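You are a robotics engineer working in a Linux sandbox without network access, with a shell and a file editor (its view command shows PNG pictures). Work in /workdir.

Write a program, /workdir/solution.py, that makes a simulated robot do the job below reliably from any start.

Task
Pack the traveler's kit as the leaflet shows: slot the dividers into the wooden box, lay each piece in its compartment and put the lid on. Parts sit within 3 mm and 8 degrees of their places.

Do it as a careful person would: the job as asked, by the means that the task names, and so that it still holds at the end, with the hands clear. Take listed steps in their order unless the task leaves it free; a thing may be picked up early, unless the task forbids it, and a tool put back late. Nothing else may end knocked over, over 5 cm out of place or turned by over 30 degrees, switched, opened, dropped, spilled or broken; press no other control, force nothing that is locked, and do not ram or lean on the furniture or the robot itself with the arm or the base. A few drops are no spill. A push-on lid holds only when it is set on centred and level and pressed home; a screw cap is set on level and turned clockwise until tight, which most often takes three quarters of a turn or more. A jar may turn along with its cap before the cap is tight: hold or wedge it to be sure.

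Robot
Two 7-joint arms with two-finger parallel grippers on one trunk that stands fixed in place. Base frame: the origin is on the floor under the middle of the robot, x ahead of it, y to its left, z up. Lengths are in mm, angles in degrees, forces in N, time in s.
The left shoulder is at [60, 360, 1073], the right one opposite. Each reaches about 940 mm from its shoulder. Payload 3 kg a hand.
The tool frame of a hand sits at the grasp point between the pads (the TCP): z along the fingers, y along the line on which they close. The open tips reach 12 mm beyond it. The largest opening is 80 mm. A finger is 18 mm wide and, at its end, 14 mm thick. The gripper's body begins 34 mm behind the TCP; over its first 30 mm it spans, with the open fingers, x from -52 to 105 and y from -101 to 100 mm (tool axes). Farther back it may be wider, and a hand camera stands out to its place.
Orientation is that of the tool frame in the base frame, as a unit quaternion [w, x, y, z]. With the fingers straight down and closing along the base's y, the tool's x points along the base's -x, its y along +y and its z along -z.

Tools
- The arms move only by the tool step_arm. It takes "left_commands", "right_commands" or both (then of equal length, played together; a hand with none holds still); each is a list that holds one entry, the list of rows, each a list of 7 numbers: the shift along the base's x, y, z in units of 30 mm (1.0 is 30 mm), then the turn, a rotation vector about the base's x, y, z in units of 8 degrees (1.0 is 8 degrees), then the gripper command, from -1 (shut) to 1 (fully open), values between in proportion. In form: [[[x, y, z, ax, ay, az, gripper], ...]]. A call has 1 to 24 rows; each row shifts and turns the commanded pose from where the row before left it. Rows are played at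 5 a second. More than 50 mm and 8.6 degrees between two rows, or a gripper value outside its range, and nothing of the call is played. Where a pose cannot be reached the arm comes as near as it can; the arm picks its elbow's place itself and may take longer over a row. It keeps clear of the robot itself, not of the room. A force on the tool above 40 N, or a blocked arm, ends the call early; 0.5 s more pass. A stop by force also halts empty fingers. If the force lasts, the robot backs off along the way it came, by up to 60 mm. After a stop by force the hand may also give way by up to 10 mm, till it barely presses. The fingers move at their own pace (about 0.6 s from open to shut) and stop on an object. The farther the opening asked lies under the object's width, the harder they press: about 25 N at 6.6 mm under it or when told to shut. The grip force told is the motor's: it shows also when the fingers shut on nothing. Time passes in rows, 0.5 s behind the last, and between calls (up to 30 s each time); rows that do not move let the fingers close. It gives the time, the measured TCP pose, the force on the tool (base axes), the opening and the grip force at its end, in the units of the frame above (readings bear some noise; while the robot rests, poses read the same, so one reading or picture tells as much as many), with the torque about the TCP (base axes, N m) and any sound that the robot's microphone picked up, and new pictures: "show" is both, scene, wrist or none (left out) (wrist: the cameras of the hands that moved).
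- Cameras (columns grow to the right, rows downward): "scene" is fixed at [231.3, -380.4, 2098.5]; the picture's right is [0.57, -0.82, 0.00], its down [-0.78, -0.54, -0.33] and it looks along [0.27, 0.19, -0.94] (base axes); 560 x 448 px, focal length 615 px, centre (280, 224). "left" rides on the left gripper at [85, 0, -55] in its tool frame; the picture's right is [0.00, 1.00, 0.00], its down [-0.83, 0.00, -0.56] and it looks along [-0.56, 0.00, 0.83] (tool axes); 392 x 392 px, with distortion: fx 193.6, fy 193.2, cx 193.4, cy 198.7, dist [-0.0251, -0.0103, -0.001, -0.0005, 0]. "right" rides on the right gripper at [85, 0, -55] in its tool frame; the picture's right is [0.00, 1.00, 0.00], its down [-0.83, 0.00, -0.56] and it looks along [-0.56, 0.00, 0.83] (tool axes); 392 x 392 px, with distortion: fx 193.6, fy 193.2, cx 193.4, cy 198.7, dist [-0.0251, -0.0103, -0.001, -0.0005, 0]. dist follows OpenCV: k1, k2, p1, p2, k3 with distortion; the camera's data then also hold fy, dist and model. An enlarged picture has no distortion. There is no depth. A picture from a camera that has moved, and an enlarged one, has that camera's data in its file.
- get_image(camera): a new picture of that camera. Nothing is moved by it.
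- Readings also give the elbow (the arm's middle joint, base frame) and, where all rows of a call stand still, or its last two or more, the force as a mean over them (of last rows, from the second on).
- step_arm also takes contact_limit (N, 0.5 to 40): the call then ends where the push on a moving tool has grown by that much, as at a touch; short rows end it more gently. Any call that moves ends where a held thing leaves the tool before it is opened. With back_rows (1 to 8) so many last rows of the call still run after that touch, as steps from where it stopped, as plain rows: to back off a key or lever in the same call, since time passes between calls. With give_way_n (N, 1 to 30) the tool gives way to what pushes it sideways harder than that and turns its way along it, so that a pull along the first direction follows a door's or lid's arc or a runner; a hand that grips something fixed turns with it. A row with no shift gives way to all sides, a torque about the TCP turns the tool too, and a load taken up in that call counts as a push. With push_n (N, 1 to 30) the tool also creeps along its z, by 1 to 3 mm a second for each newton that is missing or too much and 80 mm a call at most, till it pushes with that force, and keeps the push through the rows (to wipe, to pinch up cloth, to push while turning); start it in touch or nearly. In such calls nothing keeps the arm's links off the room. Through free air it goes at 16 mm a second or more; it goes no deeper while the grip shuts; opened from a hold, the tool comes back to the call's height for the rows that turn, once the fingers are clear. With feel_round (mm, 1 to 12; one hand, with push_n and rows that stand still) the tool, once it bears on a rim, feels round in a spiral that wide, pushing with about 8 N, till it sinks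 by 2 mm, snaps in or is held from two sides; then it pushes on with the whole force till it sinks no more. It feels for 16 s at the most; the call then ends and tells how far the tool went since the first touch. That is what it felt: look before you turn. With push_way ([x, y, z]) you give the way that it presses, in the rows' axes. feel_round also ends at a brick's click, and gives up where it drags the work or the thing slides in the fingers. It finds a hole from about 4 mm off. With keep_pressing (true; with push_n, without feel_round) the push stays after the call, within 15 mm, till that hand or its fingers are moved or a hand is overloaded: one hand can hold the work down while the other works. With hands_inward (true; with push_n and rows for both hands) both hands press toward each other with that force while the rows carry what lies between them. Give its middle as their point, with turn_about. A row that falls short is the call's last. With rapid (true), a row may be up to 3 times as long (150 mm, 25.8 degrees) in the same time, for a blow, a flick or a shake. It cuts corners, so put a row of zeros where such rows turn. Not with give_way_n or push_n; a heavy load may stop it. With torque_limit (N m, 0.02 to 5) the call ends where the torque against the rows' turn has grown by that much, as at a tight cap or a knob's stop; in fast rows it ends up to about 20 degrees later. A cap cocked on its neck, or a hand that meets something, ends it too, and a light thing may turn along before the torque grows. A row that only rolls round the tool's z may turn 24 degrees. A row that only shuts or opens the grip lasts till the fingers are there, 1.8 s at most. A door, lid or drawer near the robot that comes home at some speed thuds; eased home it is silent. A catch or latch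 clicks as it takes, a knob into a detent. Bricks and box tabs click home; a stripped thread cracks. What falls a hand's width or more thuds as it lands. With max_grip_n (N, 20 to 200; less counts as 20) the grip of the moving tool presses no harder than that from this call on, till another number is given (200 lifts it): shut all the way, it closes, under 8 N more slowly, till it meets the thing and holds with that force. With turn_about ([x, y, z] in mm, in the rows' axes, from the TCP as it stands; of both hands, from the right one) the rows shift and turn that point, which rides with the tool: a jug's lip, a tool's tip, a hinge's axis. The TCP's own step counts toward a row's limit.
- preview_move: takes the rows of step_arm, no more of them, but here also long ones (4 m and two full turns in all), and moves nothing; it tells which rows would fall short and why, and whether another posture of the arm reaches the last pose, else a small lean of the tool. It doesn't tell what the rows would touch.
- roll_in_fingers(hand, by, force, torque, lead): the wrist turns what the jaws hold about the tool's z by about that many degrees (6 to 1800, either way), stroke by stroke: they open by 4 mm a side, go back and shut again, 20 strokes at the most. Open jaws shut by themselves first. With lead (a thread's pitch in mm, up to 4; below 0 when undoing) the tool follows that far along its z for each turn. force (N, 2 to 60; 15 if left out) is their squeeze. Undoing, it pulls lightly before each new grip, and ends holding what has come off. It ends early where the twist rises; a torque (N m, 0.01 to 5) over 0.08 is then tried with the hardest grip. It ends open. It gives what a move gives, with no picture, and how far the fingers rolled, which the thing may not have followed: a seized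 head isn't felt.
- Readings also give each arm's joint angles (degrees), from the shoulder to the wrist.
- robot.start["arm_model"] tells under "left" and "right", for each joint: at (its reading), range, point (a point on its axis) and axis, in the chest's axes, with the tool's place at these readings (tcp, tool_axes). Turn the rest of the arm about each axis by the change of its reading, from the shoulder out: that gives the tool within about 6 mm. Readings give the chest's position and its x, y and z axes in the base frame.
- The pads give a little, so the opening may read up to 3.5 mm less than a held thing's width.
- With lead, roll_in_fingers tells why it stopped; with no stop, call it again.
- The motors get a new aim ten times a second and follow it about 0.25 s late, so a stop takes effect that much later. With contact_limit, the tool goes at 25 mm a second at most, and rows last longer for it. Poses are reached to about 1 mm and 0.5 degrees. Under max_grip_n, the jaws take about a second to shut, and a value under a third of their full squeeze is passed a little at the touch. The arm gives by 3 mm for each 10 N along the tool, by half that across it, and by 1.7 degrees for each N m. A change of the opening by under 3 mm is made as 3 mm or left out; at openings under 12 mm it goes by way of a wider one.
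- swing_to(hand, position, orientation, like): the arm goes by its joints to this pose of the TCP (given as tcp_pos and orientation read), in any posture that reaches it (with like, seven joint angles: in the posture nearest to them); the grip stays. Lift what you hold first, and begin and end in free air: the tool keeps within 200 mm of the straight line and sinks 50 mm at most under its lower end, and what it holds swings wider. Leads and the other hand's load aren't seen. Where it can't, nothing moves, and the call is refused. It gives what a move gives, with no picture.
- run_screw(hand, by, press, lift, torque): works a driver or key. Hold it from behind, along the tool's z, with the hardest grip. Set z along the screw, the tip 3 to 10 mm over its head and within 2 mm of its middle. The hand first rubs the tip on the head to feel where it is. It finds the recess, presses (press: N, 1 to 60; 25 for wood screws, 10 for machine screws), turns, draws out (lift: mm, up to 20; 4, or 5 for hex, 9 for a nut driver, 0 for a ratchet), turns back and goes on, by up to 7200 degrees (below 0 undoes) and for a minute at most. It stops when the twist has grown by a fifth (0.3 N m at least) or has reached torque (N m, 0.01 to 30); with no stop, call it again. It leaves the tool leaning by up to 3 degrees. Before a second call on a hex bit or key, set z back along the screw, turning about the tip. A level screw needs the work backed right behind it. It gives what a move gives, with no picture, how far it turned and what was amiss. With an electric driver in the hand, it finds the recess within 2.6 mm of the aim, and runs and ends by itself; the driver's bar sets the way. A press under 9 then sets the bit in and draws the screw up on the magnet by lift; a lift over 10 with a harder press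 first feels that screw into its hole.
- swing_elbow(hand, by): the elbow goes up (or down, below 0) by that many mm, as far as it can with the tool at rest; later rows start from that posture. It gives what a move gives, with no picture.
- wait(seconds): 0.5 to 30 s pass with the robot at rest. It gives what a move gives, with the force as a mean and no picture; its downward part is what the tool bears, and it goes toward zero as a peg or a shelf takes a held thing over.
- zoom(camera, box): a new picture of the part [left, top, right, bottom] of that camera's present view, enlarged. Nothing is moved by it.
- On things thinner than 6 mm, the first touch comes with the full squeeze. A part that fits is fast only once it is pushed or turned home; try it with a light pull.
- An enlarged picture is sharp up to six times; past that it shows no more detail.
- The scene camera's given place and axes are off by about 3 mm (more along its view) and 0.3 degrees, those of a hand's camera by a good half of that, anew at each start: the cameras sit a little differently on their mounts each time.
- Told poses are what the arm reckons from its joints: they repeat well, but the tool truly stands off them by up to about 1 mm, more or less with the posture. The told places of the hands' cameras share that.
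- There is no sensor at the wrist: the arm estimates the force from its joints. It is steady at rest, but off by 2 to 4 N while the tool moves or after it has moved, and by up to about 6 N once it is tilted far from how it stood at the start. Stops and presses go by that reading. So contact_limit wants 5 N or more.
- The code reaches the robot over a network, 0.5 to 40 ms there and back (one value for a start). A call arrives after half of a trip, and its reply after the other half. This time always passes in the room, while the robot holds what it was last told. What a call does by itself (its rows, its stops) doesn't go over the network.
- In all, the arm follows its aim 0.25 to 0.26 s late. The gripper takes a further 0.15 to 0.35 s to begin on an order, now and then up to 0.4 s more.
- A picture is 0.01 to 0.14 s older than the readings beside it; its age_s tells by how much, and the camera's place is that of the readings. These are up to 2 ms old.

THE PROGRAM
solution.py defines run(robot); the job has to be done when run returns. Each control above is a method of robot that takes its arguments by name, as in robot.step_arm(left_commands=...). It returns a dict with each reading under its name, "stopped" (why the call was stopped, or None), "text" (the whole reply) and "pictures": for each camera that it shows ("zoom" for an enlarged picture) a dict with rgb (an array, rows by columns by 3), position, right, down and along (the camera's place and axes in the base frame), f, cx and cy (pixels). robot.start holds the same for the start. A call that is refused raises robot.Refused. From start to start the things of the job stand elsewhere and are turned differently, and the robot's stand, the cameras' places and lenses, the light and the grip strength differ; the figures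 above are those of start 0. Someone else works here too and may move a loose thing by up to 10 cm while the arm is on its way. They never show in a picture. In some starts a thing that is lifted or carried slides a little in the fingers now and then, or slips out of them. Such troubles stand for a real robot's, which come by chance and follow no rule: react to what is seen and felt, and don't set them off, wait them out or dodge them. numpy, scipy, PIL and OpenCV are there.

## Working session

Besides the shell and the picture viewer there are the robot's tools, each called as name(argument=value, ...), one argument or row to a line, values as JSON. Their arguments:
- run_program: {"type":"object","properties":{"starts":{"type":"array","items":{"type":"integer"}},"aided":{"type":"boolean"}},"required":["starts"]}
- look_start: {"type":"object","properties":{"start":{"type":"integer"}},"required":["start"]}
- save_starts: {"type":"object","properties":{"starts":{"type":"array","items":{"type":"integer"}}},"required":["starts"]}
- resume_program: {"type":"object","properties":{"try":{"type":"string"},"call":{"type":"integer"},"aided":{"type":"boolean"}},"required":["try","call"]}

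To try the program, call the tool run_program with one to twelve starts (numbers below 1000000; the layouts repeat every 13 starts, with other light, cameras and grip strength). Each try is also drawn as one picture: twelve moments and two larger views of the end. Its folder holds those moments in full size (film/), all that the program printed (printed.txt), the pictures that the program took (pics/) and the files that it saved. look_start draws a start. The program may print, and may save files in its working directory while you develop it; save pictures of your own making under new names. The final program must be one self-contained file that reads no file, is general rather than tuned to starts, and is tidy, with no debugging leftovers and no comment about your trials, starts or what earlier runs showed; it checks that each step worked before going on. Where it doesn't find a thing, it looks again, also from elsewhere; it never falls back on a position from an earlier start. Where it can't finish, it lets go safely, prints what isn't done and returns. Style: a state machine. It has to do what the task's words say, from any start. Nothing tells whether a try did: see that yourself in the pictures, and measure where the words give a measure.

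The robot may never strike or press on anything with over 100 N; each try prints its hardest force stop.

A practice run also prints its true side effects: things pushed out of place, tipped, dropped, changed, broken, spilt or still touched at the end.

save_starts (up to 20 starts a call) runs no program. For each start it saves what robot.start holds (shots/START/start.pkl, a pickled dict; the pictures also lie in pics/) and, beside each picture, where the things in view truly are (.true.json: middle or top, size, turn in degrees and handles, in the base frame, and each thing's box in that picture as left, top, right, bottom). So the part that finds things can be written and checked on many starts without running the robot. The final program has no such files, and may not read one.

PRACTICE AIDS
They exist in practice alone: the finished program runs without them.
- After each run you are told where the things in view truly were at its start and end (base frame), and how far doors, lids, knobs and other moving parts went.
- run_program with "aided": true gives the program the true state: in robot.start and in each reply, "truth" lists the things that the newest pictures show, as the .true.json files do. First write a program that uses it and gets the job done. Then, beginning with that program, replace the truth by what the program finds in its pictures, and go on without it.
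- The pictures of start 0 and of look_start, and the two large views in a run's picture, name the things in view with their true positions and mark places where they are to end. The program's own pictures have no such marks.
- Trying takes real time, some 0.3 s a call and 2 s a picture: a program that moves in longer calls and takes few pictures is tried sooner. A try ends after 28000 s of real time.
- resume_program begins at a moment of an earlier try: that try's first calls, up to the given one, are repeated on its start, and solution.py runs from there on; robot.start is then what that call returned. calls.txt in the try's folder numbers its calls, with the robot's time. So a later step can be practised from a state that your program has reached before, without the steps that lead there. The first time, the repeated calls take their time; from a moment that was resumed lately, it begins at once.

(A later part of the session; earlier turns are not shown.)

```bash
cd /workdir && grep -h -A9 "STATE level" runs/063_start309/log.txt | cut -c1-200 | grep -v "swing\|fit" | head -50
```

```text
 136.0 STATE level long divider
 137.1 #91 step_ r n3 [677.2, 74.2, 830.3] yaw 82.5 lean 0.2 w 2.5 F [0.5, -2.7, 0.9] q [38, 54, -5, 71, 5, 55, -50, -176]   
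 139.0 #92 step_ r n7 [657.5, -56.5, 830.6] yaw 84.5 lean 0.2 w 2.5 F [0.7, 0.2, 1.1] q [32, 39, -6, 99, 6, 43, -61, -226]   
 141.2 #93 step_ r n7 [637.6, -186.5, 831.2] yaw 86.8 lean 0.2 w 2.5 F [0.2, -1.3, 1.2] q [25, 30, -8, 115, 7, 35, -75, -275]   
 144.1 #94 step_ r n13 [637.9, -186.5, 802.9] yaw 86.8 lean 0.2 w 2.5 F [1.7, -1.6, 1.5] q [24, 34, -7, 115, 7, 32, -75, -271] {'contact_limit': 12} stopped in row 12 (right hand): the force on the to
 145.4 #95 step_ r n4 [637.9, -186.5, 802.9] yaw 86.8 lean 0.0 w 2.5 F [0.7, -3.0, 2.0] q [24, 34, -7, 115, 7, 32, -75, -271] {'contact_limit': 12} stopped in row 4 (right hand): the force on the tool
 145.4 STATE slot long divider
 146.3 #96 step_ r n2 [637.1, -186.6, 829.5] yaw 86.8 lean 0.0 w 2.5 F [2.4, -3.1, -1.5] q [24, 30, -7, 116, 6, 35, -74, -277]   
 147.0 #97 step_ r n1 [637.3, -186.7, 829.3] yaw 86.8 lean 0.0 w 2.5 F [2.3, -3.1, -1.4] q [24, 30, -7, 116, 6, 35, -74, -277]   
 148.5 #98 step_ r n4 [707.8, -168.2, 829.4] yaw 66.9 lean 0.4 w 2.5 F [-1.3, -0.4, 2.5] q [25, 40, -10, 98, 10, 43, -56, -258]   
--
 236.4 STATE level long divider
 237.5 #151 step_ r n2 [710.0, -176.4, 828.1] yaw 65.7 lean 3.0 w 2.4 F [-0.5, -1.3, 1.6] q [20, 40, -5, 99, 9, 40, -56, -277]   
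 238.4 #152 step_ r n2 [708.1, -167.6, 829.1] yaw 66.7 lean 6.3 w 2.4 F [0.1, -4.0, 0.7] q [25, 42, -9, 93, 2, 50, -50, -256]   
 239.2 #153 step_ r n1 [708.3, -167.7, 827.9] yaw 66.5 lean 6.2 w 2.4 F [-0.1, -2.6, -0.2] q [25, 42, -9, 93, 2, 50, -50, -256]   
 241.1 #156 step_ r n1 [708.1, -167.5, 831.3] yaw 66.5 lean 6.2 w 2.4 F [1.5, -2.9, -1.1] q [25, 42, -9, 93, 2, 50, -50, -256]   
 242.6 #157 step_ r n4 [637.0, -185.3, 831.3] yaw 86.4 lean 6.1 w 2.4 F [1.0, -1.8, 1.7] q [26, 31, -8, 114, -3, 39, -66, -271]   
 245.5 #158 step_ r n13 [637.8, -185.4, 803.8] yaw 86.4 lean 6.1 w 2.4 F [0.4, -1.2, 1.1] q [25, 34, -7, 113, -2, 36, -66, -266] {'contact_limit': 12} stopped in row 12 (right hand): the force on the 
--
 287.1 STATE level first short divider
 288.2 #195 step_ r n3 [649.3, 122.9, 830.9] yaw 82.5 lean 0.1 w 2.2 F [2.5, -2.0, -0.7] q [44, 56, -7, 67, 7, 57, -46, -154]   
 291.0 #196 step_ r n11 [687.8, -90.3, 831.5] yaw 37.2 lean 0.2 w 2.2 F [0.9, -0.4, 0.1] q [39, 43, -18, 95, 18, 46, -24, -209]   
 294.5 #198 step_ r n10 [721.8, -280.7, 830.8] yaw -3.2 lean 0.2 w 2.2 F [0.5, -0.3, 0.2] q [22, 40, -16, 99, 16, 43, 0, -284]   
 297.4 #199 step_ r n13 [721.6, -281.3, 803.1] yaw -3.1 lean 0.1 w 2.2 F [1.9, -2.3, 3.5] q [21, 43, -16, 99, 16, 41, 0, -283] {'contact_limit': 12} stopped in row 12 (right hand): the force on the to
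 298.7 #200 step_ r n4 [721.6, -281.2, 803.1] yaw -3.1 lean 0.1 w 2.2 F [1.0, -2.0, 3.1] q [21, 43, -15, 99, 16, 41, 0, -283] {'contact_limit': 12} stopped in row 3 (right hand): the force on the tool
 298.7 STATE slot first short divider
 299.6 #201 step_ r n2 [721.1, -280.5, 829.7] yaw -3.1 lean 0.1 w 2.2 F [-0.2, -2.6, -0.3] q [21, 40, -16, 100, 15, 43, 1, -285]   
 300.3 #202 step_ r n1 [721.2, -280.6, 829.8] yaw -3.1 lean 0.1 w 2.2 F [-0.1, -2.6, -0.2] q [21, 40, -16, 100, 15, 43, 1, -285]   
--
 413.9 STATE level first short divider
 415.4 #275 step_ r n3 [666.4, -131.2, 829.5] yaw -176.6 lean 0.0 w 2.2 F [1.8, -0.6, 0.2] q [28, 36, -8, 104, 7, 40, -167, -252]   
 417.9 #276 step_ r n10 [690.5, -126.3, 829.5] yaw 129.8 lean 0.2 w 2.2 F [0.8, -3.3, -1.7] q [35, 41, -17, 98, 16, 44, -119, -225]   
 420.6 #277 step_ r n11 [718.2, -121.2, 829.5] yaw 65.3 lean 0.3 w 2.2 F [-0.4, -0.2, -0.6] q [44, 48, -29, 89, 28, 50, -61, -193]   
 424.0 #279 step_ r n8 [739.4, -117.8, 830.0] yaw 17.6 lean 0.1 w 2.2 F [0.7, -2.8, 0.5] q [32, 49, -16, 83, 16, 51, -6, -225]   
 426.0 #282 step_ r n1 [739.4, -118.0, 829.9] yaw 17.7 lean 0.1 w 2.2 F [0.6, -2.8, 0.5] q [32, 49, -16, 83, 16, 50, -6, -225]   
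--
 473.1 STATE level first short divider
 474.1 #321 step_ r n2 [719.4, -122.6, 829.9] yaw 17.8 lean 0.2 w 2.4 F [0.6, -0.7, 1.2] q [21, 44, -1, 90, 1, 46, 2, -262]   
 475.0 #322 step_ r n2 [740.3, -115.7, 829.3] yaw 17.8 lean 0.1 w 2.4 F [0.7, -1.7, -0.7] q [21, 48, -1, 83, 1, 49, 1, -259]   
 476.9 #325 step_ r n1 [740.1, -116.0, 830.6] yaw 17.8 lean 0.2 w 2.4 F [0.8, -1.4, -1.2] q [21, 48, -1, 83, 1, 49, 1, -259]   
 479.4 #326 step_ r n10 [697.2, -291.0, 830.7] yaw -8.1 lean 0.1 w 2.4 F [0.7, -0.5, 0.2] q [13, 35, -7, 106, 7, 39, 10, -314]   
 481.6 #327 step_ r n13 [697.6, -291.0, 812.2] yaw -8.1 lean 0.2 w 2.4 F [0.3, -2.5, 1.0] q [13, 37, -7, 106, 7, 37, 10, -312] {'contact_limit': 12} stopped in row 8 (right hand): the force on the too
 482.9 #328 step_ r n7 [697.9, -290.9, 811.7] yaw -8.1 lean 0.2 w 2.4 F [1.2, -2.7, -0.6] q [13, 37, -7, 106, 7, 37, 10, -312] {'contact_limit': 12} stopped in row 4 (right hand): the force on the too
--
 522.3 STATE level second short divider
 523.6 #363 step_ r n3 [615.2, 127.8, 830.6] yaw 82.7 lean 0.2 w 2.2 F [1.7, -1.2, 1.0] q [41, 51, 0, 77, 0, 52, -41, -164]   
 526.3 #364 step_ r n11 [655.8, -81.9, 830.0] yaw 37.6 lean 0.4 w 2.2 F [0.6, -1.9, 1.6] q [34, 38, -9, 102, 8, 41, -17, -229]   
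 529.1 #365 step_ r n11 [696.7, -291.3, 830.0] yaw -7.6 lean 0.2 w 2.2 F [0.4, 0.0, 2.6] q [25, 37, -20, 106, 18, 40, 2, -279]   
 533.0 #367 step_ r n13 [696.6, -291.6, 802.6] yaw -7.9 lean 0.2 w 2.2 F [0.0, -2.3, 1.3] q [14, 38, -8, 106, 9, 37, 8, -308] {'contact_limit': 12} stopped in row 12 (right hand): the force on the too
 534.3 #368 step_ r n4 [696.9, -291.5, 802.6] yaw -7.9 lean 0.2 w 2.2 F [1.5, -1.6, 1.9] q [14, 38, -8, 106, 9, 37, 8, -308] {'contact_limit': 12} stopped in row 3 (right hand): the force on the tool 
```

run_program(
  starts=[213,308,309,310,311,312],
  aided=true,
)

```text
start 213: the program ran to its end; ended at 686 s after 440 calls; force stops 0; side effects: none; picture: runs/064_start213/film.png
truly, at the start (base frame, mm): keepsake box middle [750.0, -150.0, 760.0], turned -93.0 degrees; long divider middle [688.0, 114.0, 755.0], turned -78.0 degrees; short divider middle [621.0, 100.0, 755.0], turned -78.0 degrees; short divider middle [654.0, 107.0, 755.0], turned -78.0 degrees; bee seal tin middle [882.0, -303.0, 748.0], turned -91.0 degrees; tree seal tin middle [715.0, -486.0, 748.0], turned -117.0 degrees; teal washi tape middle [647.0, -407.0, 747.0], turned -81.0 degrees; postage stamp box middle [867.0, -479.0, 748.0], turned 154.0 degrees; pink ticket bundle middle [629.0, -330.0, 748.0], turned 179.0 degrees; manila tag bundle middle [741.0, -406.0, 747.0], turned 152.0 degrees; red washi tape middle [727.0, -328.0, 747.0], turned 53.0 degrees; little brass key middle [593.0, -64.0, 753.0], turned -63.0 degrees; keepsake box lid middle [820.0, 151.0, 756.0], turned -90.0 degrees; divider rest middle [654.0, 107.0, 746.0], turned -78.0 degrees; key rest middle [591.0, -63.0, 745.0], turned -63.0 degrees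; teal box left front ear middle [607.0, 387.0, 741.0], turned to -0.0 degrees (shut 90.0, open 0.0)
truly, at the end (base frame, mm): keepsake box middle [709.0, -100.0, 760.0], turned -88.0 degrees; long divider middle [709.0, -100.0, 756.0], turned -87.0 degrees; short divider middle [711.0, -124.0, 756.0], turned -177.0 degrees; short divider middle [708.0, -55.0, 756.0], turned -178.0 degrees; bee seal tin middle [882.0, -303.0, 748.0], turned -91.0 degrees; tree seal tin middle [715.0, -486.0, 748.0], turned -117.0 degrees; teal washi tape middle [647.0, -407.0, 747.0], turned -81.0 degrees; postage stamp box middle [867.0, -479.0, 748.0], turned 154.0 degrees; pink ticket bundle middle [629.0, -330.0, 748.0], turned 179.0 degrees; manila tag bundle middle [741.0, -406.0, 747.0], turned 152.0 degrees; red washi tape middle [727.0, -328.0, 747.0], turned 53.0 degrees; little brass key middle [593.0, -64.0, 753.0], turned -63.0 degrees; keepsake box lid middle [820.0, 151.0, 756.0], turned -90.0 degrees; teal box left front ear middle [607.0, 387.0, 741.0], turned to -0.0 degrees (shut 90.0, open 0.0); teal box left side middle [606.0, 489.0, 741.0], turned to 0.0 degrees (shut 90.0, open 0.0); teal box left back ear middle [607.0, 590.0, 741.0], turned to 0.0 degrees (shut 90.0, open 0.0)
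truly, parts that move: teal box left front ear turns from 90 (shut) to 0 (open) degrees: -0 at the start, -0 to -0 on the way, -0 at the end; teal box left side turns from 90 (shut) to 0 (open) degrees: 0 at the start, 0 to 0 on the way, 0 at the end; teal box left back ear turns from 90 (shut) to 0 (open) degrees: 0 at the start, 0 to 0 on the way, 0 at the end; teal box inner wall turns from 90 (shut) to 0 (open) degrees: -0 at the start, -0 to -0 on the way, -0 at the end
[5, 12, 14]
87 Setback: the held thing slipped out of the fingers.
180 Setback: the held thing slipped out of the fingers.
lon side 0.3 q0.96
340 Setback: the held thing slipped out of the fingers.
fir side 0.2 q0.96
577 Setback: the held thing slipped out of the fingers.
sec side 0.2 q0.97
dividers done
pics 82 cpu 169

start 308: the program ran to its end; ended at 560 s after 382 calls; force stops 0; side effects: none; picture: runs/064_start308/film.png
truly, at the start (base frame, mm): keepsake box middle [778.0, -140.0, 760.0], turned 78.0 degrees; long divider middle [670.0, 150.0, 755.0], turned -97.0 degrees; short divider middle [602.0, 159.0, 755.0], turned -97.0 degrees; short divider middle [636.0, 155.0, 755.0], turned -97.0 degrees; bee seal tin middle [915.0, -200.0, 748.0], turned 169.0 degrees; tree seal tin middle [600.0, -487.0, 748.0], turned 44.0 degrees; teal washi tape middle [673.0, -336.0, 747.0], turned -7.0 degrees; postage stamp box middle [802.0, -320.0, 748.0], turned 177.0 degrees; pink ticket bundle middle [592.0, -380.0, 748.0], turned 179.0 degrees; manila tag bundle middle [900.0, -484.0, 747.0], turned -163.0 degrees; red washi tape middle [711.0, -440.0, 747.0], turned 116.0 degrees; little brass key middle [587.0, -82.0, 753.0], turned -78.0 degrees; keepsake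 box lid middle [805.0, 138.0, 756.0], turned -91.0 degrees; divider rest middle [636.0, 155.0, 746.0], turned -97.0 degrees; teal box inner wall middle [735.0, 327.0, 741.0], turned to -0.0 degrees (shut 90.0, open 0.0); key rest middle [586.0, -81.0, 745.0], turned -78.0 degrees
truly, at the end (base frame, mm): keepsake box middle [748.0, -120.0, 760.0], turned 98.0 degrees; long divider middle [748.0, -120.0, 756.0], turned 98.0 degrees; short divider middle [754.0, -164.0, 756.0], turned -172.0 degrees; short divider middle [745.0, -96.0, 756.0], turned 8.0 degrees; bee seal tin middle [915.0, -200.0, 748.0], turned 169.0 degrees; tree seal tin middle [600.0, -487.0, 748.0], turned 44.0 degrees; teal washi tape middle [673.0, -336.0, 747.0], turned -7.0 degrees; postage stamp box middle [802.0, -320.0, 748.0], turned 177.0 degrees; pink ticket bundle middle [592.0, -380.0, 748.0], turned 179.0 degrees; manila tag bundle middle [900.0, -484.0, 747.0], turned -163.0 degrees; red washi tape middle [711.0, -440.0, 747.0], turned 116.0 degrees; little brass key middle [587.0, -82.0, 753.0], turned -78.0 degrees; keepsake box lid middle [805.0, 138.0, 756.0], turned -91.0 degrees; teal box left front ear middle [607.0, 387.0, 741.0], turned to -0.0 degrees (shut 90.0, open 0.0); teal box left side middle [606.0, 489.0, 741.0], turned to 0.0 degrees (shut 90.0, open 0.0); teal box left back ear middle [607.0, 590.0, 741.0], turned to 0.0 degrees (shut 90.0, open 0.0)
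truly, parts that move: teal box inner wall turns from 90 (shut) to 0 (open) degrees: -0 at the start, -0 to -0 on the way, -0 at the end; teal box left front ear turns from 90 (shut) to 0 (open) degrees: -0 at the start, -0 to -0 on the way, -0 at the end; teal box left side turns from 90 (shut) to 0 (open) degrees: 0 at the start, 0 to 0 on the way, 0 at the end; teal box left back ear turns from 90 (shut) to 0 (open) degrees: 0 at the start, 0 to 0 on the way, 0 at the end; teal box wall top turns from 90 (shut) to 0 (open) degrees: -0 at the start, -0 to -0 on the way, -0 at the end
[6, 11, 16]
120 Setback: the held thing slipped out of the fingers.
lon side 0.5 q0.96
281 Setback: the held thing slipped out of the fingers.
fir side 0.3 q0.99
428 Setback: the held thing slipped out of the fingers.
sec side 0.5 q0.98
dividers done
pics 74 cpu 119

start 309: the program ran to its end; ended at 616 s after 435 calls; force stops 0; side effects: none; picture: runs/064_start309/film.png
truly, at the start (base frame, mm): keepsake box middle [822.0, -175.0, 760.0], turned -94.0 degrees; long divider middle [681.0, 100.0, 755.0], turned -98.0 degrees; short divider middle [613.0, 109.0, 755.0], turned -98.0 degrees; short divider middle [647.0, 104.0, 755.0], turned -98.0 degrees; bee seal tin middle [896.0, -469.0, 748.0], turned 110.0 degrees; tree seal tin middle [586.0, -432.0, 748.0], turned -15.0 degrees; teal washi tape middle [693.0, -348.0, 747.0], turned 130.0 degrees; postage stamp box middle [684.0, -201.0, 748.0], turned -83.0 degrees; pink ticket bundle middle [707.0, -427.0, 748.0], turned 46.0 degrees; manila tag bundle middle [858.0, -379.0, 747.0], turned 159.0 degrees; red washi tape middle [698.0, -513.0, 747.0], turned 148.0 degrees; little brass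 key middle [594.0, -101.0, 753.0], turned -77.0 degrees; keepsake box lid middle [826.0, 84.0, 756.0], turned -89.0 degrees; divider rest middle [647.0, 104.0, 746.0], turned -98.0 degrees; teal box inner wall middle [735.0, 277.0, 741.0], turned to -0.0 degrees (shut 90.0, open 0.0); teal box left front ear middle [607.0, 337.0, 741.0], turned to -0.0 degrees (shut 90.0, open 0.0)
truly, at the end (base frame, mm): keepsake box middle [710.0, -163.0, 760.0], turned -94.0 degrees; long divider middle [716.0, -149.0, 774.0], turned -115.0 degrees; short divider middle [613.0, 109.0, 755.0], turned -98.0 degrees; short divider middle [647.0, 104.0, 755.0], turned -98.0 degrees; bee seal tin middle [896.0, -469.0, 748.0], turned 110.0 degrees; tree seal tin middle [586.0, -432.0, 748.0], turned -15.0 degrees; teal washi tape middle [693.0, -348.0, 747.0], turned 130.0 degrees; postage stamp box middle [800.0, -450.0, 748.0], turned -107.0 degrees; pink ticket bundle middle [707.0, -427.0, 748.0], turned 46.0 degrees; manila tag bundle middle [858.0, -379.0, 747.0], turned 159.0 degrees; red washi tape middle [698.0, -513.0, 747.0], turned 148.0 degrees; little brass key middle [594.0, -101.0, 753.0], turned -77.0 degrees; keepsake box lid middle [826.0, 84.0, 756.0], turned -89.0 degrees; teal box left side middle [606.0, 439.0, 741.0], turned to 0.0 degrees (shut 90.0, open 0.0); teal box left front ear middle [607.0, 337.0, 741.0], turned to -0.0 degrees (shut 90.0, open 0.0); teal box left back ear middle [607.0, 540.0, 741.0], turned to 0.0 degrees (shut 90.0, open 0.0)
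truly, parts that move: teal box inner wall turns from 90 (shut) to 0 (open) degrees: -0 at the start, -0 to -0 on the way, -0 at the end; teal box left front ear turns from 90 (shut) to 0 (open) degrees: -0 at the start, -0 to -0 on the way, -0 at the end; teal box left side turns from 90 (shut) to 0 (open) degrees: 0 at the start, 0 to 0 on the way, 0 at the end; teal box left back ear turns from 90 (shut) to 0 (open) degrees: 0 at the start, 0 to 0 on the way, 0 at the end
[8, 16, 5]
81 Setback: the fingers found no stamp box.
203 Setback: the held thing slipped out of the fingers.
Not done: long divider, first short divider, second short divider, bee tin, tree tin, teal tape, stamp box, pi
pics 84 cpu 149

start 310: the program ran to its end; ended at 1036 s after 645 calls; force stops 0; side effects: none; picture: runs/064_start310/film.png
truly, at the start (base frame, mm): keepsake box middle [800.0, -153.0, 760.0], turned 43.0 degrees; long divider middle [637.0, 121.0, 755.0], turned -89.0 degrees; short divider middle [569.0, 120.0, 755.0], turned -89.0 degrees; short divider middle [603.0, 120.0, 755.0], turned -89.0 degrees; bee seal tin middle [570.0, -193.0, 748.0], turned -122.0 degrees; tree seal tin middle [805.0, -473.0, 748.0], turned 10.0 degrees; teal washi tape middle [684.0, -462.0, 747.0], turned -25.0 degrees; postage stamp box middle [651.0, -357.0, 748.0], turned 68.0 degrees; pink ticket bundle middle [609.0, -70.0, 748.0], turned 13.0 degrees; manila tag bundle middle [883.0, -423.0, 747.0], turned 5.0 degrees; red washi tape middle [842.0, -347.0, 747.0], turned -36.0 degrees; little brass key middle [631.0, -161.0, 753.0], turned -90.0 degrees; keepsake box lid middle [810.0, 127.0, 756.0], turned -96.0 degrees; divider rest middle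 [603.0, 120.0, 746.0], turned -89.0 degrees; key rest middle [630.0, -160.0, 745.0], turned -90.0 degrees; teal box left front ear middle [607.0, 387.0, 741.0], turned to -0.0 degrees (shut 90.0, open 0.0)
truly, at the end (base frame, mm): keepsake box middle [761.0, -143.0, 760.0], turned 89.0 degrees; long divider middle [762.0, -143.0, 756.0], turned 89.0 degrees; short divider middle [761.0, -166.0, 769.0], turned -164.0 degrees; short divider middle [761.0, -188.0, 756.0], turned 179.0 degrees; bee seal tin middle [570.0, -193.0, 748.0], turned -122.0 degrees; tree seal tin middle [805.0, -473.0, 748.0], turned 10.0 degrees; teal washi tape middle [684.0, -462.0, 747.0], turned -25.0 degrees; postage stamp box middle [651.0, -357.0, 748.0], turned 68.0 degrees; pink ticket bundle middle [609.0, -70.0, 748.0], turned 13.0 degrees; manila tag bundle middle [883.0, -423.0, 747.0], turned 5.0 degrees; red washi tape middle [842.0, -347.0, 747.0], turned -36.0 degrees; little brass key middle [631.0, -161.0, 753.0], turned -90.0 degrees; keepsake box lid middle [810.0, 127.0, 756.0], turned -96.0 degrees; teal box left front ear middle [607.0, 387.0, 741.0], turned to -0.0 degrees (shut 90.0, open 0.0); teal box left side middle [606.0, 489.0, 741.0], turned to 0.0 degrees (shut 90.0, open 0.0); key rest middle [630.0, -160.0, 745.0], turned -90.0 degrees
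truly, parts that move: teal box left front ear turns from 90 (shut) to 0 (open) degrees: -0 at the start, -0 to -0 on the way, -0 at the end; teal box left side turns from 90 (shut) to 0 (open) degrees: 0 at the start, 0 to 0 on the way, 0 at the end; teal box left back ear turns from 90 (shut) to 0 (open) degrees: 0 at the start, 0 to 0 on the way, 0 at the end; teal box inner wall turns from 90 (shut) to 0 (open) degrees: -0 at the start, -0 to -0 on the way, -0 at the end; teal box wall top turns from 90 (shut) to 0 (open) degrees: -0 at the start, -0 to -0 on the way, -0 at the end
[6, 17, 8]
124 Setback: the held thing slipped out of the fingers.
lon side 0.4 q0.98
333 Setback: the held thing slipped out of the fingers.
fir side 0.4 q0.99
464 Setback: the held thing slipped out of the fingers.
533 Setback: the second short divider is not where it was.
595 Setback: the second short divider is not where it was.
658 Setback: the second short divider is not where it was.
796 Setback: the fingers met something on their way down to the second short divider.
868 Setback: the second short divider is not where it was.
1019 Setback: the held thing slipped out of the fingers.
Not done: second short divider, bee tin, tree tin, teal tape, stamp box, pink tickets, manila tags, red tape, 
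pics 123 cpu 300

start 311: the program ran to its end; ended at 760 s after 507 calls; force stops 0; side effects: none; picture: runs/064_start311/film.png
truly, at the start (base frame, mm): keepsake box middle [775.0, -137.0, 760.0], turned -86.0 degrees; long divider middle [689.0, 146.0, 755.0], turned -77.0 degrees; short divider middle [623.0, 131.0, 755.0], turned -77.0 degrees; short divider middle [656.0, 139.0, 755.0], turned -77.0 degrees; bee seal tin middle [892.0, -321.0, 748.0], turned 44.0 degrees; tree seal tin middle [646.0, -256.0, 748.0], turned -50.0 degrees; teal washi tape middle [608.0, -353.0, 747.0], turned 137.0 degrees; postage stamp box middle [620.0, -162.0, 748.0], turned -90.0 degrees; pink ticket bundle middle [692.0, -425.0, 748.0], turned 68.0 degrees; manila tag bundle middle [794.0, -384.0, 747.0], turned -18.0 degrees; red washi tape middle [908.0, -162.0, 747.0], turned -176.0 degrees; little brass key middle [610.0, -80.0, 753.0], turned -112.0 degrees; keepsake box lid middle [825.0, 146.0, 756.0], turned -87.0 degrees; divider rest middle [656.0, 139.0, 746.0], turned -77.0 degrees; teal box inner wall middle [735.0, 327.0, 741.0], turned to -0.0 degrees (shut 90.0, open 0.0); key rest middle [610.0, -79.0, 745.0], turned -112.0 degrees
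truly, at the end (base frame, mm): keepsake box middle [717.0, -115.0, 760.0], turned -115.0 degrees; long divider middle [717.0, -115.0, 756.0], turned -115.0 degrees; short divider middle [707.0, -137.0, 756.0], turned 155.0 degrees; short divider middle [736.0, -75.0, 756.0], turned -25.0 degrees; bee seal tin middle [892.0, -321.0, 748.0], turned 44.0 degrees; tree seal tin middle [646.0, -256.0, 748.0], turned -50.0 degrees; teal washi tape middle [608.0, -353.0, 747.0], turned 137.0 degrees; postage stamp box middle [711.0, -319.0, 748.0], turned -105.0 degrees; pink ticket bundle middle [692.0, -425.0, 748.0], turned 68.0 degrees; manila tag bundle middle [794.0, -384.0, 747.0], turned -18.0 degrees; red washi tape middle [908.0, -162.0, 747.0], turned -176.0 degrees; little brass key middle [610.0, -80.0, 753.0], turned -112.0 degrees; keepsake box lid middle [825.0, 146.0, 756.0], turned -87.0 degrees; teal box left front ear middle [607.0, 387.0, 741.0], turned to -0.0 degrees (shut 90.0, open 0.0); teal box left side middle [606.0, 489.0, 741.0], turned to 0.0 degrees (shut 90.0, open 0.0); teal box left back ear middle [607.0, 590.0, 741.0], turned to 0.0 degrees (shut 90.0, open 0.0)
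truly, parts that move: teal box inner wall turns from 90 (shut) to 0 (open) degrees: -0 at the start, -0 to -0 on the way, -0 at the end; teal box left front ear turns from 90 (shut) to 0 (open) degrees: -0 at the start, -0 to -0 on the way, -0 at the end; teal box left side turns from 90 (shut) to 0 (open) degrees: 0 at the start, 0 to 0 on the way, 0 at the end; teal box left back ear turns from 90 (shut) to 0 (open) degrees: 0 at the start, 0 to 0 on the way, 0 at the end; teal box wall top turns from 90 (shut) to 0 (open) degrees: -0 at the start, -0 to -0 on the way, -0 at the end
[5, 16, 7]
115 Setback: the held thing slipped out of the fingers.
lon side 0.4 q0.97
285 Setback: the held thing slipped out of the fingers.
fir side 0.4 q0.98
443 Setback: the held thing slipped out of the fingers.
535 Setback: no way to the second short divider was found.
sec side 0.5 q0.99
dividers done
pics 90 cpu 143

start 312: the program ran to its end; ended at 636 s after 435 calls; force stops 0; side effects: none; picture: runs/064_start312/film.png
truly, at the start (base frame, mm): keepsake box middle [772.0, -143.0, 760.0], turned -89.0 degrees; long divider middle [668.0, 153.0, 755.0], turned -99.0 degrees; short divider middle [601.0, 164.0, 755.0], turned -99.0 degrees; short divider middle [634.0, 158.0, 755.0], turned -99.0 degrees; bee seal tin middle [771.0, -343.0, 748.0], turned 51.0 degrees; tree seal tin middle [694.0, -400.0, 748.0], turned 107.0 degrees; teal washi tape middle [836.0, -382.0, 747.0], turned -91.0 degrees; postage stamp box middle [629.0, -236.0, 748.0], turned -45.0 degrees; pink ticket bundle middle [592.0, -390.0, 748.0], turned 144.0 degrees; manila tag bundle middle [644.0, -482.0, 747.0], turned 40.0 degrees; red washi tape middle [806.0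, -471.0, 747.0], turned -8.0 degrees; little brass key middle [615.0, -28.0, 753.0], turned -84.0 degrees; keepsake box lid middle [825.0, 128.0, 756.0], turned -89.0 degrees; divider rest middle [634.0, 158.0, 746.0], turned -99.0 degrees; key rest middle [613.0, -27.0, 745.0], turned -84.0 degrees; teal box inner wall middle [735.0, 327.0, 741.0], turned to -0.0 degrees (shut 90.0, open 0.0)
truly, at the end (base frame, mm): keepsake box middle [740.0, -124.0, 760.0], turned -89.0 degrees; long divider middle [741.0, -125.0, 756.0], turned -89.0 degrees; short divider middle [601.0, 164.0, 755.0], turned -99.0 degrees; short divider middle [742.0, -240.0, 791.0], turned -179.0 degrees; bee seal tin middle [771.0, -343.0, 748.0], turned 51.0 degrees; tree seal tin middle [694.0, -400.0, 748.0], turned 107.0 degrees; teal washi tape middle [836.0, -382.0, 747.0], turned -91.0 degrees; postage stamp box middle [629.0, -236.0, 748.0], turned -45.0 degrees; pink ticket bundle middle [592.0, -390.0, 748.0], turned 144.0 degrees; manila tag bundle middle [644.0, -482.0, 747.0], turned 40.0 degrees; red washi tape middle [806.0, -471.0, 747.0], turned -8.0 degrees; little brass key middle [615.0, -28.0, 753.0], turned -84.0 degrees; keepsake box lid middle [825.0, 128.0, 756.0], turned -89.0 degrees; teal box left front ear middle [607.0, 387.0, 741.0], turned to -0.0 degrees (shut 90.0, open 0.0); teal box left side middle [606.0, 489.0, 741.0], turned to 0.0 degrees (shut 90.0, open 0.0); teal box left back ear middle [607.0, 590.0, 741.0], turned to 0.0 degrees (shut 90.0, open 0.0)
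truly, parts that move: teal box inner wall turns from 90 (shut) to 0 (open) degrees: -0 at the start, -0 to -0 on the way, -0 at the end; teal box left front ear turns from 90 (shut) to 0 (open) degrees: -0 at the start, -0 to -0 on the way, -0 at the end; teal box left side turns from 90 (shut) to 0 (open) degrees: 0 at the start, 0 to 0 on the way, 0 at the end; teal box left back ear turns from 90 (shut) to 0 (open) degrees: 0 at the start, 0 to 0 on the way, 0 at the end; teal box wall top turns from 90 (shut) to 0 (open) degrees: -0 at the start, -0 to -0 on the way, -0 at the end
[9, 15, 12]
114 Setback: the held thing slipped out of the fingers.
lon side 0.5 q0.98
275 Setback: the held thing slipped out of the fingers.
Not done: first short divider, second short divider, bee tin, tree tin, teal tape, stamp box, pink tickets, ma
pics 92 cpu 147
```

```bash
cd /workdir && cat dev/t/lg.sh; W=170 dev/t/lg.sh 064_start309 195 400 q | head -90
```

```text
#!/bin/bash
# lg.sh RUN t0 t1 [q] : log lines within the times
f=$(ls -d /workdir/runs/$1* | head -1)/log.txt
awk -v a=$2 -v b=$3 '$1+0>=a && $1+0<=b' $f | sed -e 's/step_ //; s/ \+/ /g; s/\[ /[/g; s/{.contact_limit.: \([0-9]*\)}/cl\1/; s/stopped in row/STOP/' | if [ "$4" = q ]; then sed 's/ F \[[^]]*\]//'; elif [ "$4" = v ]; then grep -v '#'; else sed 's/ q \[[^]]*\]//'; fi | cut -c1-${W:-150}
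 195.1 #129 r n4 [637.9, -184.7, 802.4] yaw 86.5 lean 0.2 w 2.5 q [24, 34, -7, 115, 7, 32, -74, -270] cl12 STOP 4 (right hand): the force on the tool changed by as much a
 195.1 STATE slot long divider
 196.0 #130 r n2 [637.3, -184.8, 828.2] yaw 86.5 lean 0.3 w 2.5 q [24, 30, -7, 115, 6, 35, -74, -275] 
 196.8 #131 r n1 [637.5, -184.7, 830.2] yaw 86.5 lean 0.2 w 2.5 q [24, 30, -7, 115, 6, 35, -74, -275] 
 198.2 #132 r n4 [708.5, -166.8, 830.3] yaw 66.9 lean 0.4 w 2.5 q [26, 40, -10, 97, 9, 43, -56, -257] 
 199.2 held51 long divider v[20] q1.00 [718.2 -142.8 808. ] -113.0/0.5 moved [0.3 -0.3 0.5] 0.1 err [0.2 0.3 0. ] 0.0 tilt 0
 199.2 slip xyz [0.1 0.3 -0.6] pitch 0.4
 199.2 held52 long divider v[21] q1.00 [718.4 -142.9 807.7] -113.1/0.5 moved [0.2 -0.1 0.1] 0.0 err [0.4 0.2 -0.3] -0.1 tilt 0
 199.2 slip xyz [0. 0.1 -0.3] pitch 0.4
 199.2 fit53 box v[22] q0.88 [709.5 -163.3 739.7] -93.4/0.0 moved [0.2 0.1 -0.3] -0.1 err [-0.5 -0.3 -0.3] 0.6 tilt 0
 199.2 fit54 box v[22] q0.86 [709.5 -163.2 740. ] -93.4/0.0 moved [0.2 0.1 0. ] -0.1 err [-0.5 -0.2 0. ] 0.6 tilt 0
 199.2 fit55 box v[22] q0.88 [709.5 -163.3 739.7] -93.4/0.0 moved [0.2 0.1 -0.3] -0.1 err [-0.5 -0.3 -0.3] 0.6 tilt 0
 199.2 INJECT ['long divider', 'slot', -3]
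 202.6 SETBACK the held thing slipped out of the fingers
 202.6 >> Setback: the held thing slipped out of the fingers.
 202.6 STATE recover long divider
 203.7 #139 r n3 [705.9, -170.9, 826.9] yaw 66.4 lean 0.4 w 0.0 q [26, 40, -10, 98, 9, 42, -56, -258] 
 205.2 #140 r n3 [705.9, -170.9, 826.9] yaw 66.4 lean 0.4 w 16.1 q [26, 40, -10, 98, 9, 42, -56, -258] 
 206.0 #141 r n1 [705.9, -170.9, 826.9] yaw 66.4 lean 0.4 w 16.1 q [26, 40, -10, 98, 9, 42, -56, -258] 
 206.7 #142 r n1 [705.9, -170.9, 828.0] yaw 66.4 lean 0.4 w 16.1 q [26, 40, -10, 98, 9, 42, -56, -258] 
 206.7 STATE survey long divider
 209.0 #143 r n9 [705.8, -170.7, 1084.8] yaw 66.4 lean 0.4 w 80.0 q [27, 22, -13, 87, 5, 71, -53, -288] 
 211.2 #144 r n8 [567.8, 36.5, 1085.1] yaw 38.1 lean 0.1 w 80.0 q [45, 16, -8, 95, 2, 69, -2, -250] 
 214.4 #147 r n8 [673.6, -161.4, 1085.1] yaw 18.3 lean 0.5 w 80.0 q [34, 17, -19, 94, 6, 69, -4, -287] 
 215.5 #148 swing r n0 [673.1, -161.0, 1085.0] yaw 18.2 lean 0.2 w 80.0 q [22, 16, -4, 95, 1, 69, -1, -303] 
 218.5 #151 r n7 [704.4, -381.6, 1085.6] yaw -2.1 lean 0.4 w 80.0 q [9, 17, -13, 94, 4, 69, -2, -351] 
 219.6 fit56 box v[23, 24, 25] q0.90 [709.7 -163.1 740.1] 86.4/0.0 moved [-1. -1.8 0.1] -0.6 err [-0.3 -0.1 0.1] -179.6 tilt 0
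 219.6 fit57 lid v[23, 24, 25] q0.99 [826. 85.3 740. ] 91.0/0.0 moved [-0.1 -0. 0. ] -0.0 err [-0. 1.3 -10.5] 180.0 tilt 0
 219.6 fit58 divider rest v[23, 24, 25] q0.76 [646.1 105.2 740. ] 82.1/0.0 moved [-0. -0.4 0. ] -0.1 
 219.6 fit59 pink tickets v[23, 24, 25] q0.95 [706.5 -426.6 740. ] 46.5/0.0 moved [0.1 0.3 0. ] 0.1 err [-0.5 0.4 0. ] 0.5 tilt 0
 219.6 fit60 stamp box v[23, 24, 25] q0.49 [800.4 -449.7 740. ] -106.8/0.0 moved [-0.5 0. 0. ] 0.4 err [0.4 0.3 -0.1] 0.2 tilt 0
 219.6 fit61 teal tape v[23, 24, 25] q0.88 [693.1 -347.7 740. ] 0.0/0.0 moved [-0.2 0. 0. ] 0.0 err [0.1 0.3 0.5] -130.0 tilt 0
 219.6 fit62 red tape v[23, 24, 25] q0.70 [698.8 -513.2 740. ] 0.0/0.0 moved [-0.1 0.3 0. ] 0.0 err [0.8 -0.2 0.5] -148.0 tilt 0
 219.6 fit63 tree tin v[23, 24, 25] q0.89 [586.3 -433. 740. ] 0.0/0.0 moved [-0.2 0.3 0. ] 0.0 err [0.3 -1. 0. ] 15.0 tilt 0
 219.6 fit64 manila tags v[23, 24, 25] q0.83 [859.1 -378.8 740. ] 158.7/0.0 moved [0.2 -0.1 0. ] -0.2 err [1.1 0.2 0.4] -0.3 tilt 0
 219.6 fit65 key rest v[23, 24, 25] q0.82 [593.1 -99.9 740. ] 103.2/0.0 moved [-0.1 -0.1 0. ] 0.1 
 219.6 fit66 bee tin v[23, 24, 25] q0.66 [898.6 -469.2 740. ] 0.0/0.0 moved [0.2 0.4 0. ] 0.0 err [2.6 -0.2 0. ] -110.0 tilt 0
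 219.6 fit67 stamp box v[23, 24, 25] q0.49 [800.4 -449.7 740. ] 73.4/0.0 moved [0.4 -0.3 0. ] -1.6 err [0.4 0.3 -0.1] -179.6 tilt 0
 219.6 dividers {'first': [646.0, 104.0, 82.0], 'secon': [612.0, 109.0, 82.0]}
 224.6 #154 r n9 [717.4, -113.7, 1084.9] yaw 20.4 lean 0.2 w 80.0 q [22, 28, -2, 77, 1, 75, 0, -280] 
 226.3 #155 r n5 [717.6, -113.4, 930.2] yaw 20.4 lean 0.3 w 80.0 q [21, 35, -1, 88, 1, 56, 0, -270] 
 228.5 #158 r n3 [800.4, -152.4, 930.3] yaw 15.9 lean 0.4 w 80.0 q [17, 51, -2, 62, 2, 68, -1, -276] 
 229.5 rummage68 long divider v[26, 27] q0.65 [717.6 -153.8 768.6] -114.9/8.8 moved [5.7 3.7 28.6] -1.3 err [-1.1 -4.3 5.5] 0.1 tilt 10
 229.5 honed69 long divider v[26, 27] q0.66 [717.1 -146.7 769.1] -115.0/12.8 moved [-6.2 -3.4 -0.4] -0.0 err [-0. 2.1 5.9] 0.0 tilt 10
 261.0 #161 r n6 [644.0, -113.0, 929.7] yaw 22.8 lean 0.5 w 80.0 q [25, 24, -2, 108, 1, 48, 0, -278] 
 264.0 #164 r n6 [789.4, -181.2, 929.6] yaw 13.8 lean 0.1 w 80.0 q [17, 46, -4, 71, 3, 63, -2, -284] 
 265.1 honed70 long divider v[28, 29] q0.77 [710.9 -163.1 760.3] -114.9/10.3 moved [18.6 2.3 -5.8] 0.1 err [-7. -14. -2.9] 0.1 tilt 10
 278.0 #167 r n2 [753.5, -150.0, 929.8] yaw 16.8 lean 0.3 w 80.0 q [20, 40, -3, 82, 2, 59, -1, -276] 
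 278.7 #168 r n1 [753.8, -149.9, 910.6] yaw 16.8 lean 0.2 w 80.0 q [19, 41, -3, 82, 2, 57, -1, -275] 
 279.7 fit71 long divider v[30] q0.87 [711.2 -163.2 760.3] -115.0/10.3 moved [0. 0.3 0. ] -0.0 err [-6.7 -14.2 -2.9] 0.0 tilt 10
 279.7 STATE choose long divider
 281.0 #171 r n1 [754.2, -151.0, 910.1] yaw 16.8 lean 0.1 w 80.0 q [19, 41, -3, 82, 2, 57, -1, -275] 
 282.1 fit72 long divider v[31] q0.86 [711.1 -163.1 760.3] -114.9/10.3 moved [-0. -0.2 0. ] 0.0 err [-6.8 -14.1 -2.9] 0.1 tilt 10
 282.1 STATE plan_packing long divider
 282.1 STATE fetch long divider
 284.6 #174 r n9 [702.1, -187.7, 910.3] yaw 65.9 lean 5.7 w 40.0 q [10, 33, 6, 94, -3, 58, -49, -309] 
 285.7 #175 swing r n0 [702.0, -187.6, 909.8] yaw 65.9 lean 5.5 w 40.0 q [21, 33, -7, 94, 6, 58, -54, -283] 
 286.8 #176 r n3 [701.9, -186.7, 828.6] yaw 65.9 lean 5.5 w 40.0 q [20, 41, -6, 94, 6, 50, -55, -276] 
 287.8 fit73 long divider v[32] q0.95 [710.5 -162.9 760.3] -114.9/10.3 moved [-0. -0.6 0. ] 0.0 err [-7.4 -13.9 -2.8] 0.1 tilt 10
 288.8 #179 r n2 [702.2, -187.0, 798.7] yaw 65.9 lean 5.6 w 16.1 q [20, 44, -5, 94, 6, 48, -55, -273] 
 290.6 #180 r n6 [701.5, -186.5, 781.0] yaw 65.9 lean 5.6 w 16.1 q [20, 46, -5, 93, 6, 46, -55, -272] cl10 
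 291.5 #181 r n1 [702.0, -187.4, 781.1] yaw 65.9 lean 5.5 w 2.1 q [19, 46, -5, 93, 6, 46, -55, -272] 
 292.8 #182 r n4 [701.5, -186.9, 796.1] yaw 65.9 lean 5.6 w 2.1 q [20, 44, -5, 94, 6, 48, -55, -274] 
 293.8 fit74 box v[33] q0.83 [709.3 -163.3 739.9] -93.5/0.0 moved [0.2 -0.4 -0.1] 0.2 err [-0.7 -0.3 -0.1] 0.5 tilt 0
 293.8 fit75 box v[33] q0.81 [709.4 -163.3 740. ] -93.5/0.0 moved [0.2 -0.3 0. ] 0.2 err [-0.6 -0.3 0. ] 0.5 tilt 0
 293.8 fit76 box v[33] q0.83 [709.4 -163.3 739.9] -93.5/0.0 moved [0.2 -0.4 -0.1] 0.2 err [-0.6 -0.3 -0.1] 0.5 tilt 0
 293.8 STATE level long divider
 294.9 #185 r n2 [701.3, -186.9, 829.7] yaw 65.9 lean 5.6 w 2.1 q [20, 41, -5, 95, 6, 50, -54, -277] 
 296.0 #186 r n2 [709.4, -164.5, 829.3] yaw 66.6 lean 11.8 w 2.1 q [26, 45, -10, 88, -2, 56, -46, -247] 
 296.7 #187 r n1 [709.2, -163.7, 827.5] yaw 66.6 lean 11.9 w 2.1 q [27, 45, -10, 88, -2, 56, -46, -247] 
 297.7 fit77 box v[34] q0.94 [709.7 -163.2 740.1] -93.4/0.0 moved [-0.1 0.3 0.1] 0.1 err [-0.3 -0.2 0.1] 0.6 tilt 0
 297.7 fit78 box v[34] q0.94 [709.7 -163.2 740. ] -93.4/0.0 moved [-0.1 0.3 0. ] 0.1 err [-0.3 -0.2 0. ] 0.6 tilt 0
 297.7 fit79 box v[34] q0.94 [709.7 -163.2 740.1] -93.4/0.0 moved [-0.1 0.3 0.1] 0.1 err [-0.3 -0.2 0.1] 0.6 tilt 0
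 298.6 #190 r n1 [709.2, -163.7, 833.1] yaw 66.6 lean 11.9 w 2.1 q [27, 44, -10, 88, -2, 56, -46, -248] 
 300.0 #191 r n4 [637.9, -180.8, 833.3] yaw 86.4 lean 11.8 w 2.1 q [28, 32, -10, 111, -9, 42, -60, -260] 
 302.9 #192 r n13 [638.7, -181.1, 804.5] yaw 86.3 lean 11.9 w 2.1 q [28, 35, -9, 110, -9, 40, -59, -255] cl12 STOP 12 (right hand): the force on the tool changed by as mu
 304.1 #193 r n4 [638.4, -181.3, 804.5] yaw 86.3 lean 11.9 w 2.1 q [28, 35, -9, 110, -9, 40, -59, -255] cl12 STOP 3 (right hand): the force on the tool changed by as much
 304.1 STATE slot long divider
 305.0 #194 r n2 [637.5, -181.8, 829.0] yaw 86.3 lean 11.9 w 2.1 q [28, 32, -9, 111, -9, 42, -59, -261] 
 305.7 #195 r n1 [637.7, -181.6, 829.2] yaw 86.7 lean 11.9 w 2.1 q [28, 32, -9, 111, -9, 42, -60, -261] 
 307.1 #196 r n4 [709.0, -163.9, 828.9] yaw 66.7 lean 11.9 w 2.1 q [27, 45, -10, 88, -2, 56, -46, -246] 
 307.8 #197 r n1 [709.9, -163.3, 827.0] yaw 66.9 lean 11.9 w 2.1 q [27, 45, -10, 88, -2, 56, -46, -246] 
 308.8 held80 long divider v[35] q0.73 [716.6 -147.1 802.6] -113.1/1.4 moved [4.7 -0.2 0.2] -0.0 err [-8.4 -17.8 0.6] -0.1 tilt 0
 308.8 slip xyz [4.2 0.2 0.1] pitch 1.5
 308.8 held81 long divider v[36] q0.50 [716. -147.1 803.5] -113.3/0.4 moved [0.4 -0.7 0.1] -0.2 err [-9. -18.1 1.5] -0.3 tilt 0
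 308.8 slip xyz [0.3 0.8 -0.1] pitch 0.3
 308.8 fit82 box v[37] q0.95 [709.3 -163.1 739.7] -93.3/0.0 moved [-0. -0.4 -0.3] 0.0 err [-0.7 -0.1 -0.3] 0.7 tilt 0
 308.8 fit83 box v[37] q0.95 [709.3 -163. 740. ] -93.4/0.0 moved [-0.1 -0.4 0. ] 0.0 err [-0.7 -0. 0. ] 0.6 tilt 0
 308.8 fit84 box v[37] q0.95 [709.3 -163.1 739.8] -93.4/0.0 moved [-0. -0.4 -0.2] 0.0 err [-0.7 -0.1 -0.2] 0.6 tilt 0
 310.2 #202 r n3 [702.5, -178.0, 814.7] yaw 66.9 lean 11.9 w 2.1 q [26, 44, -10, 91, -3, 53, -47, -250] 
```

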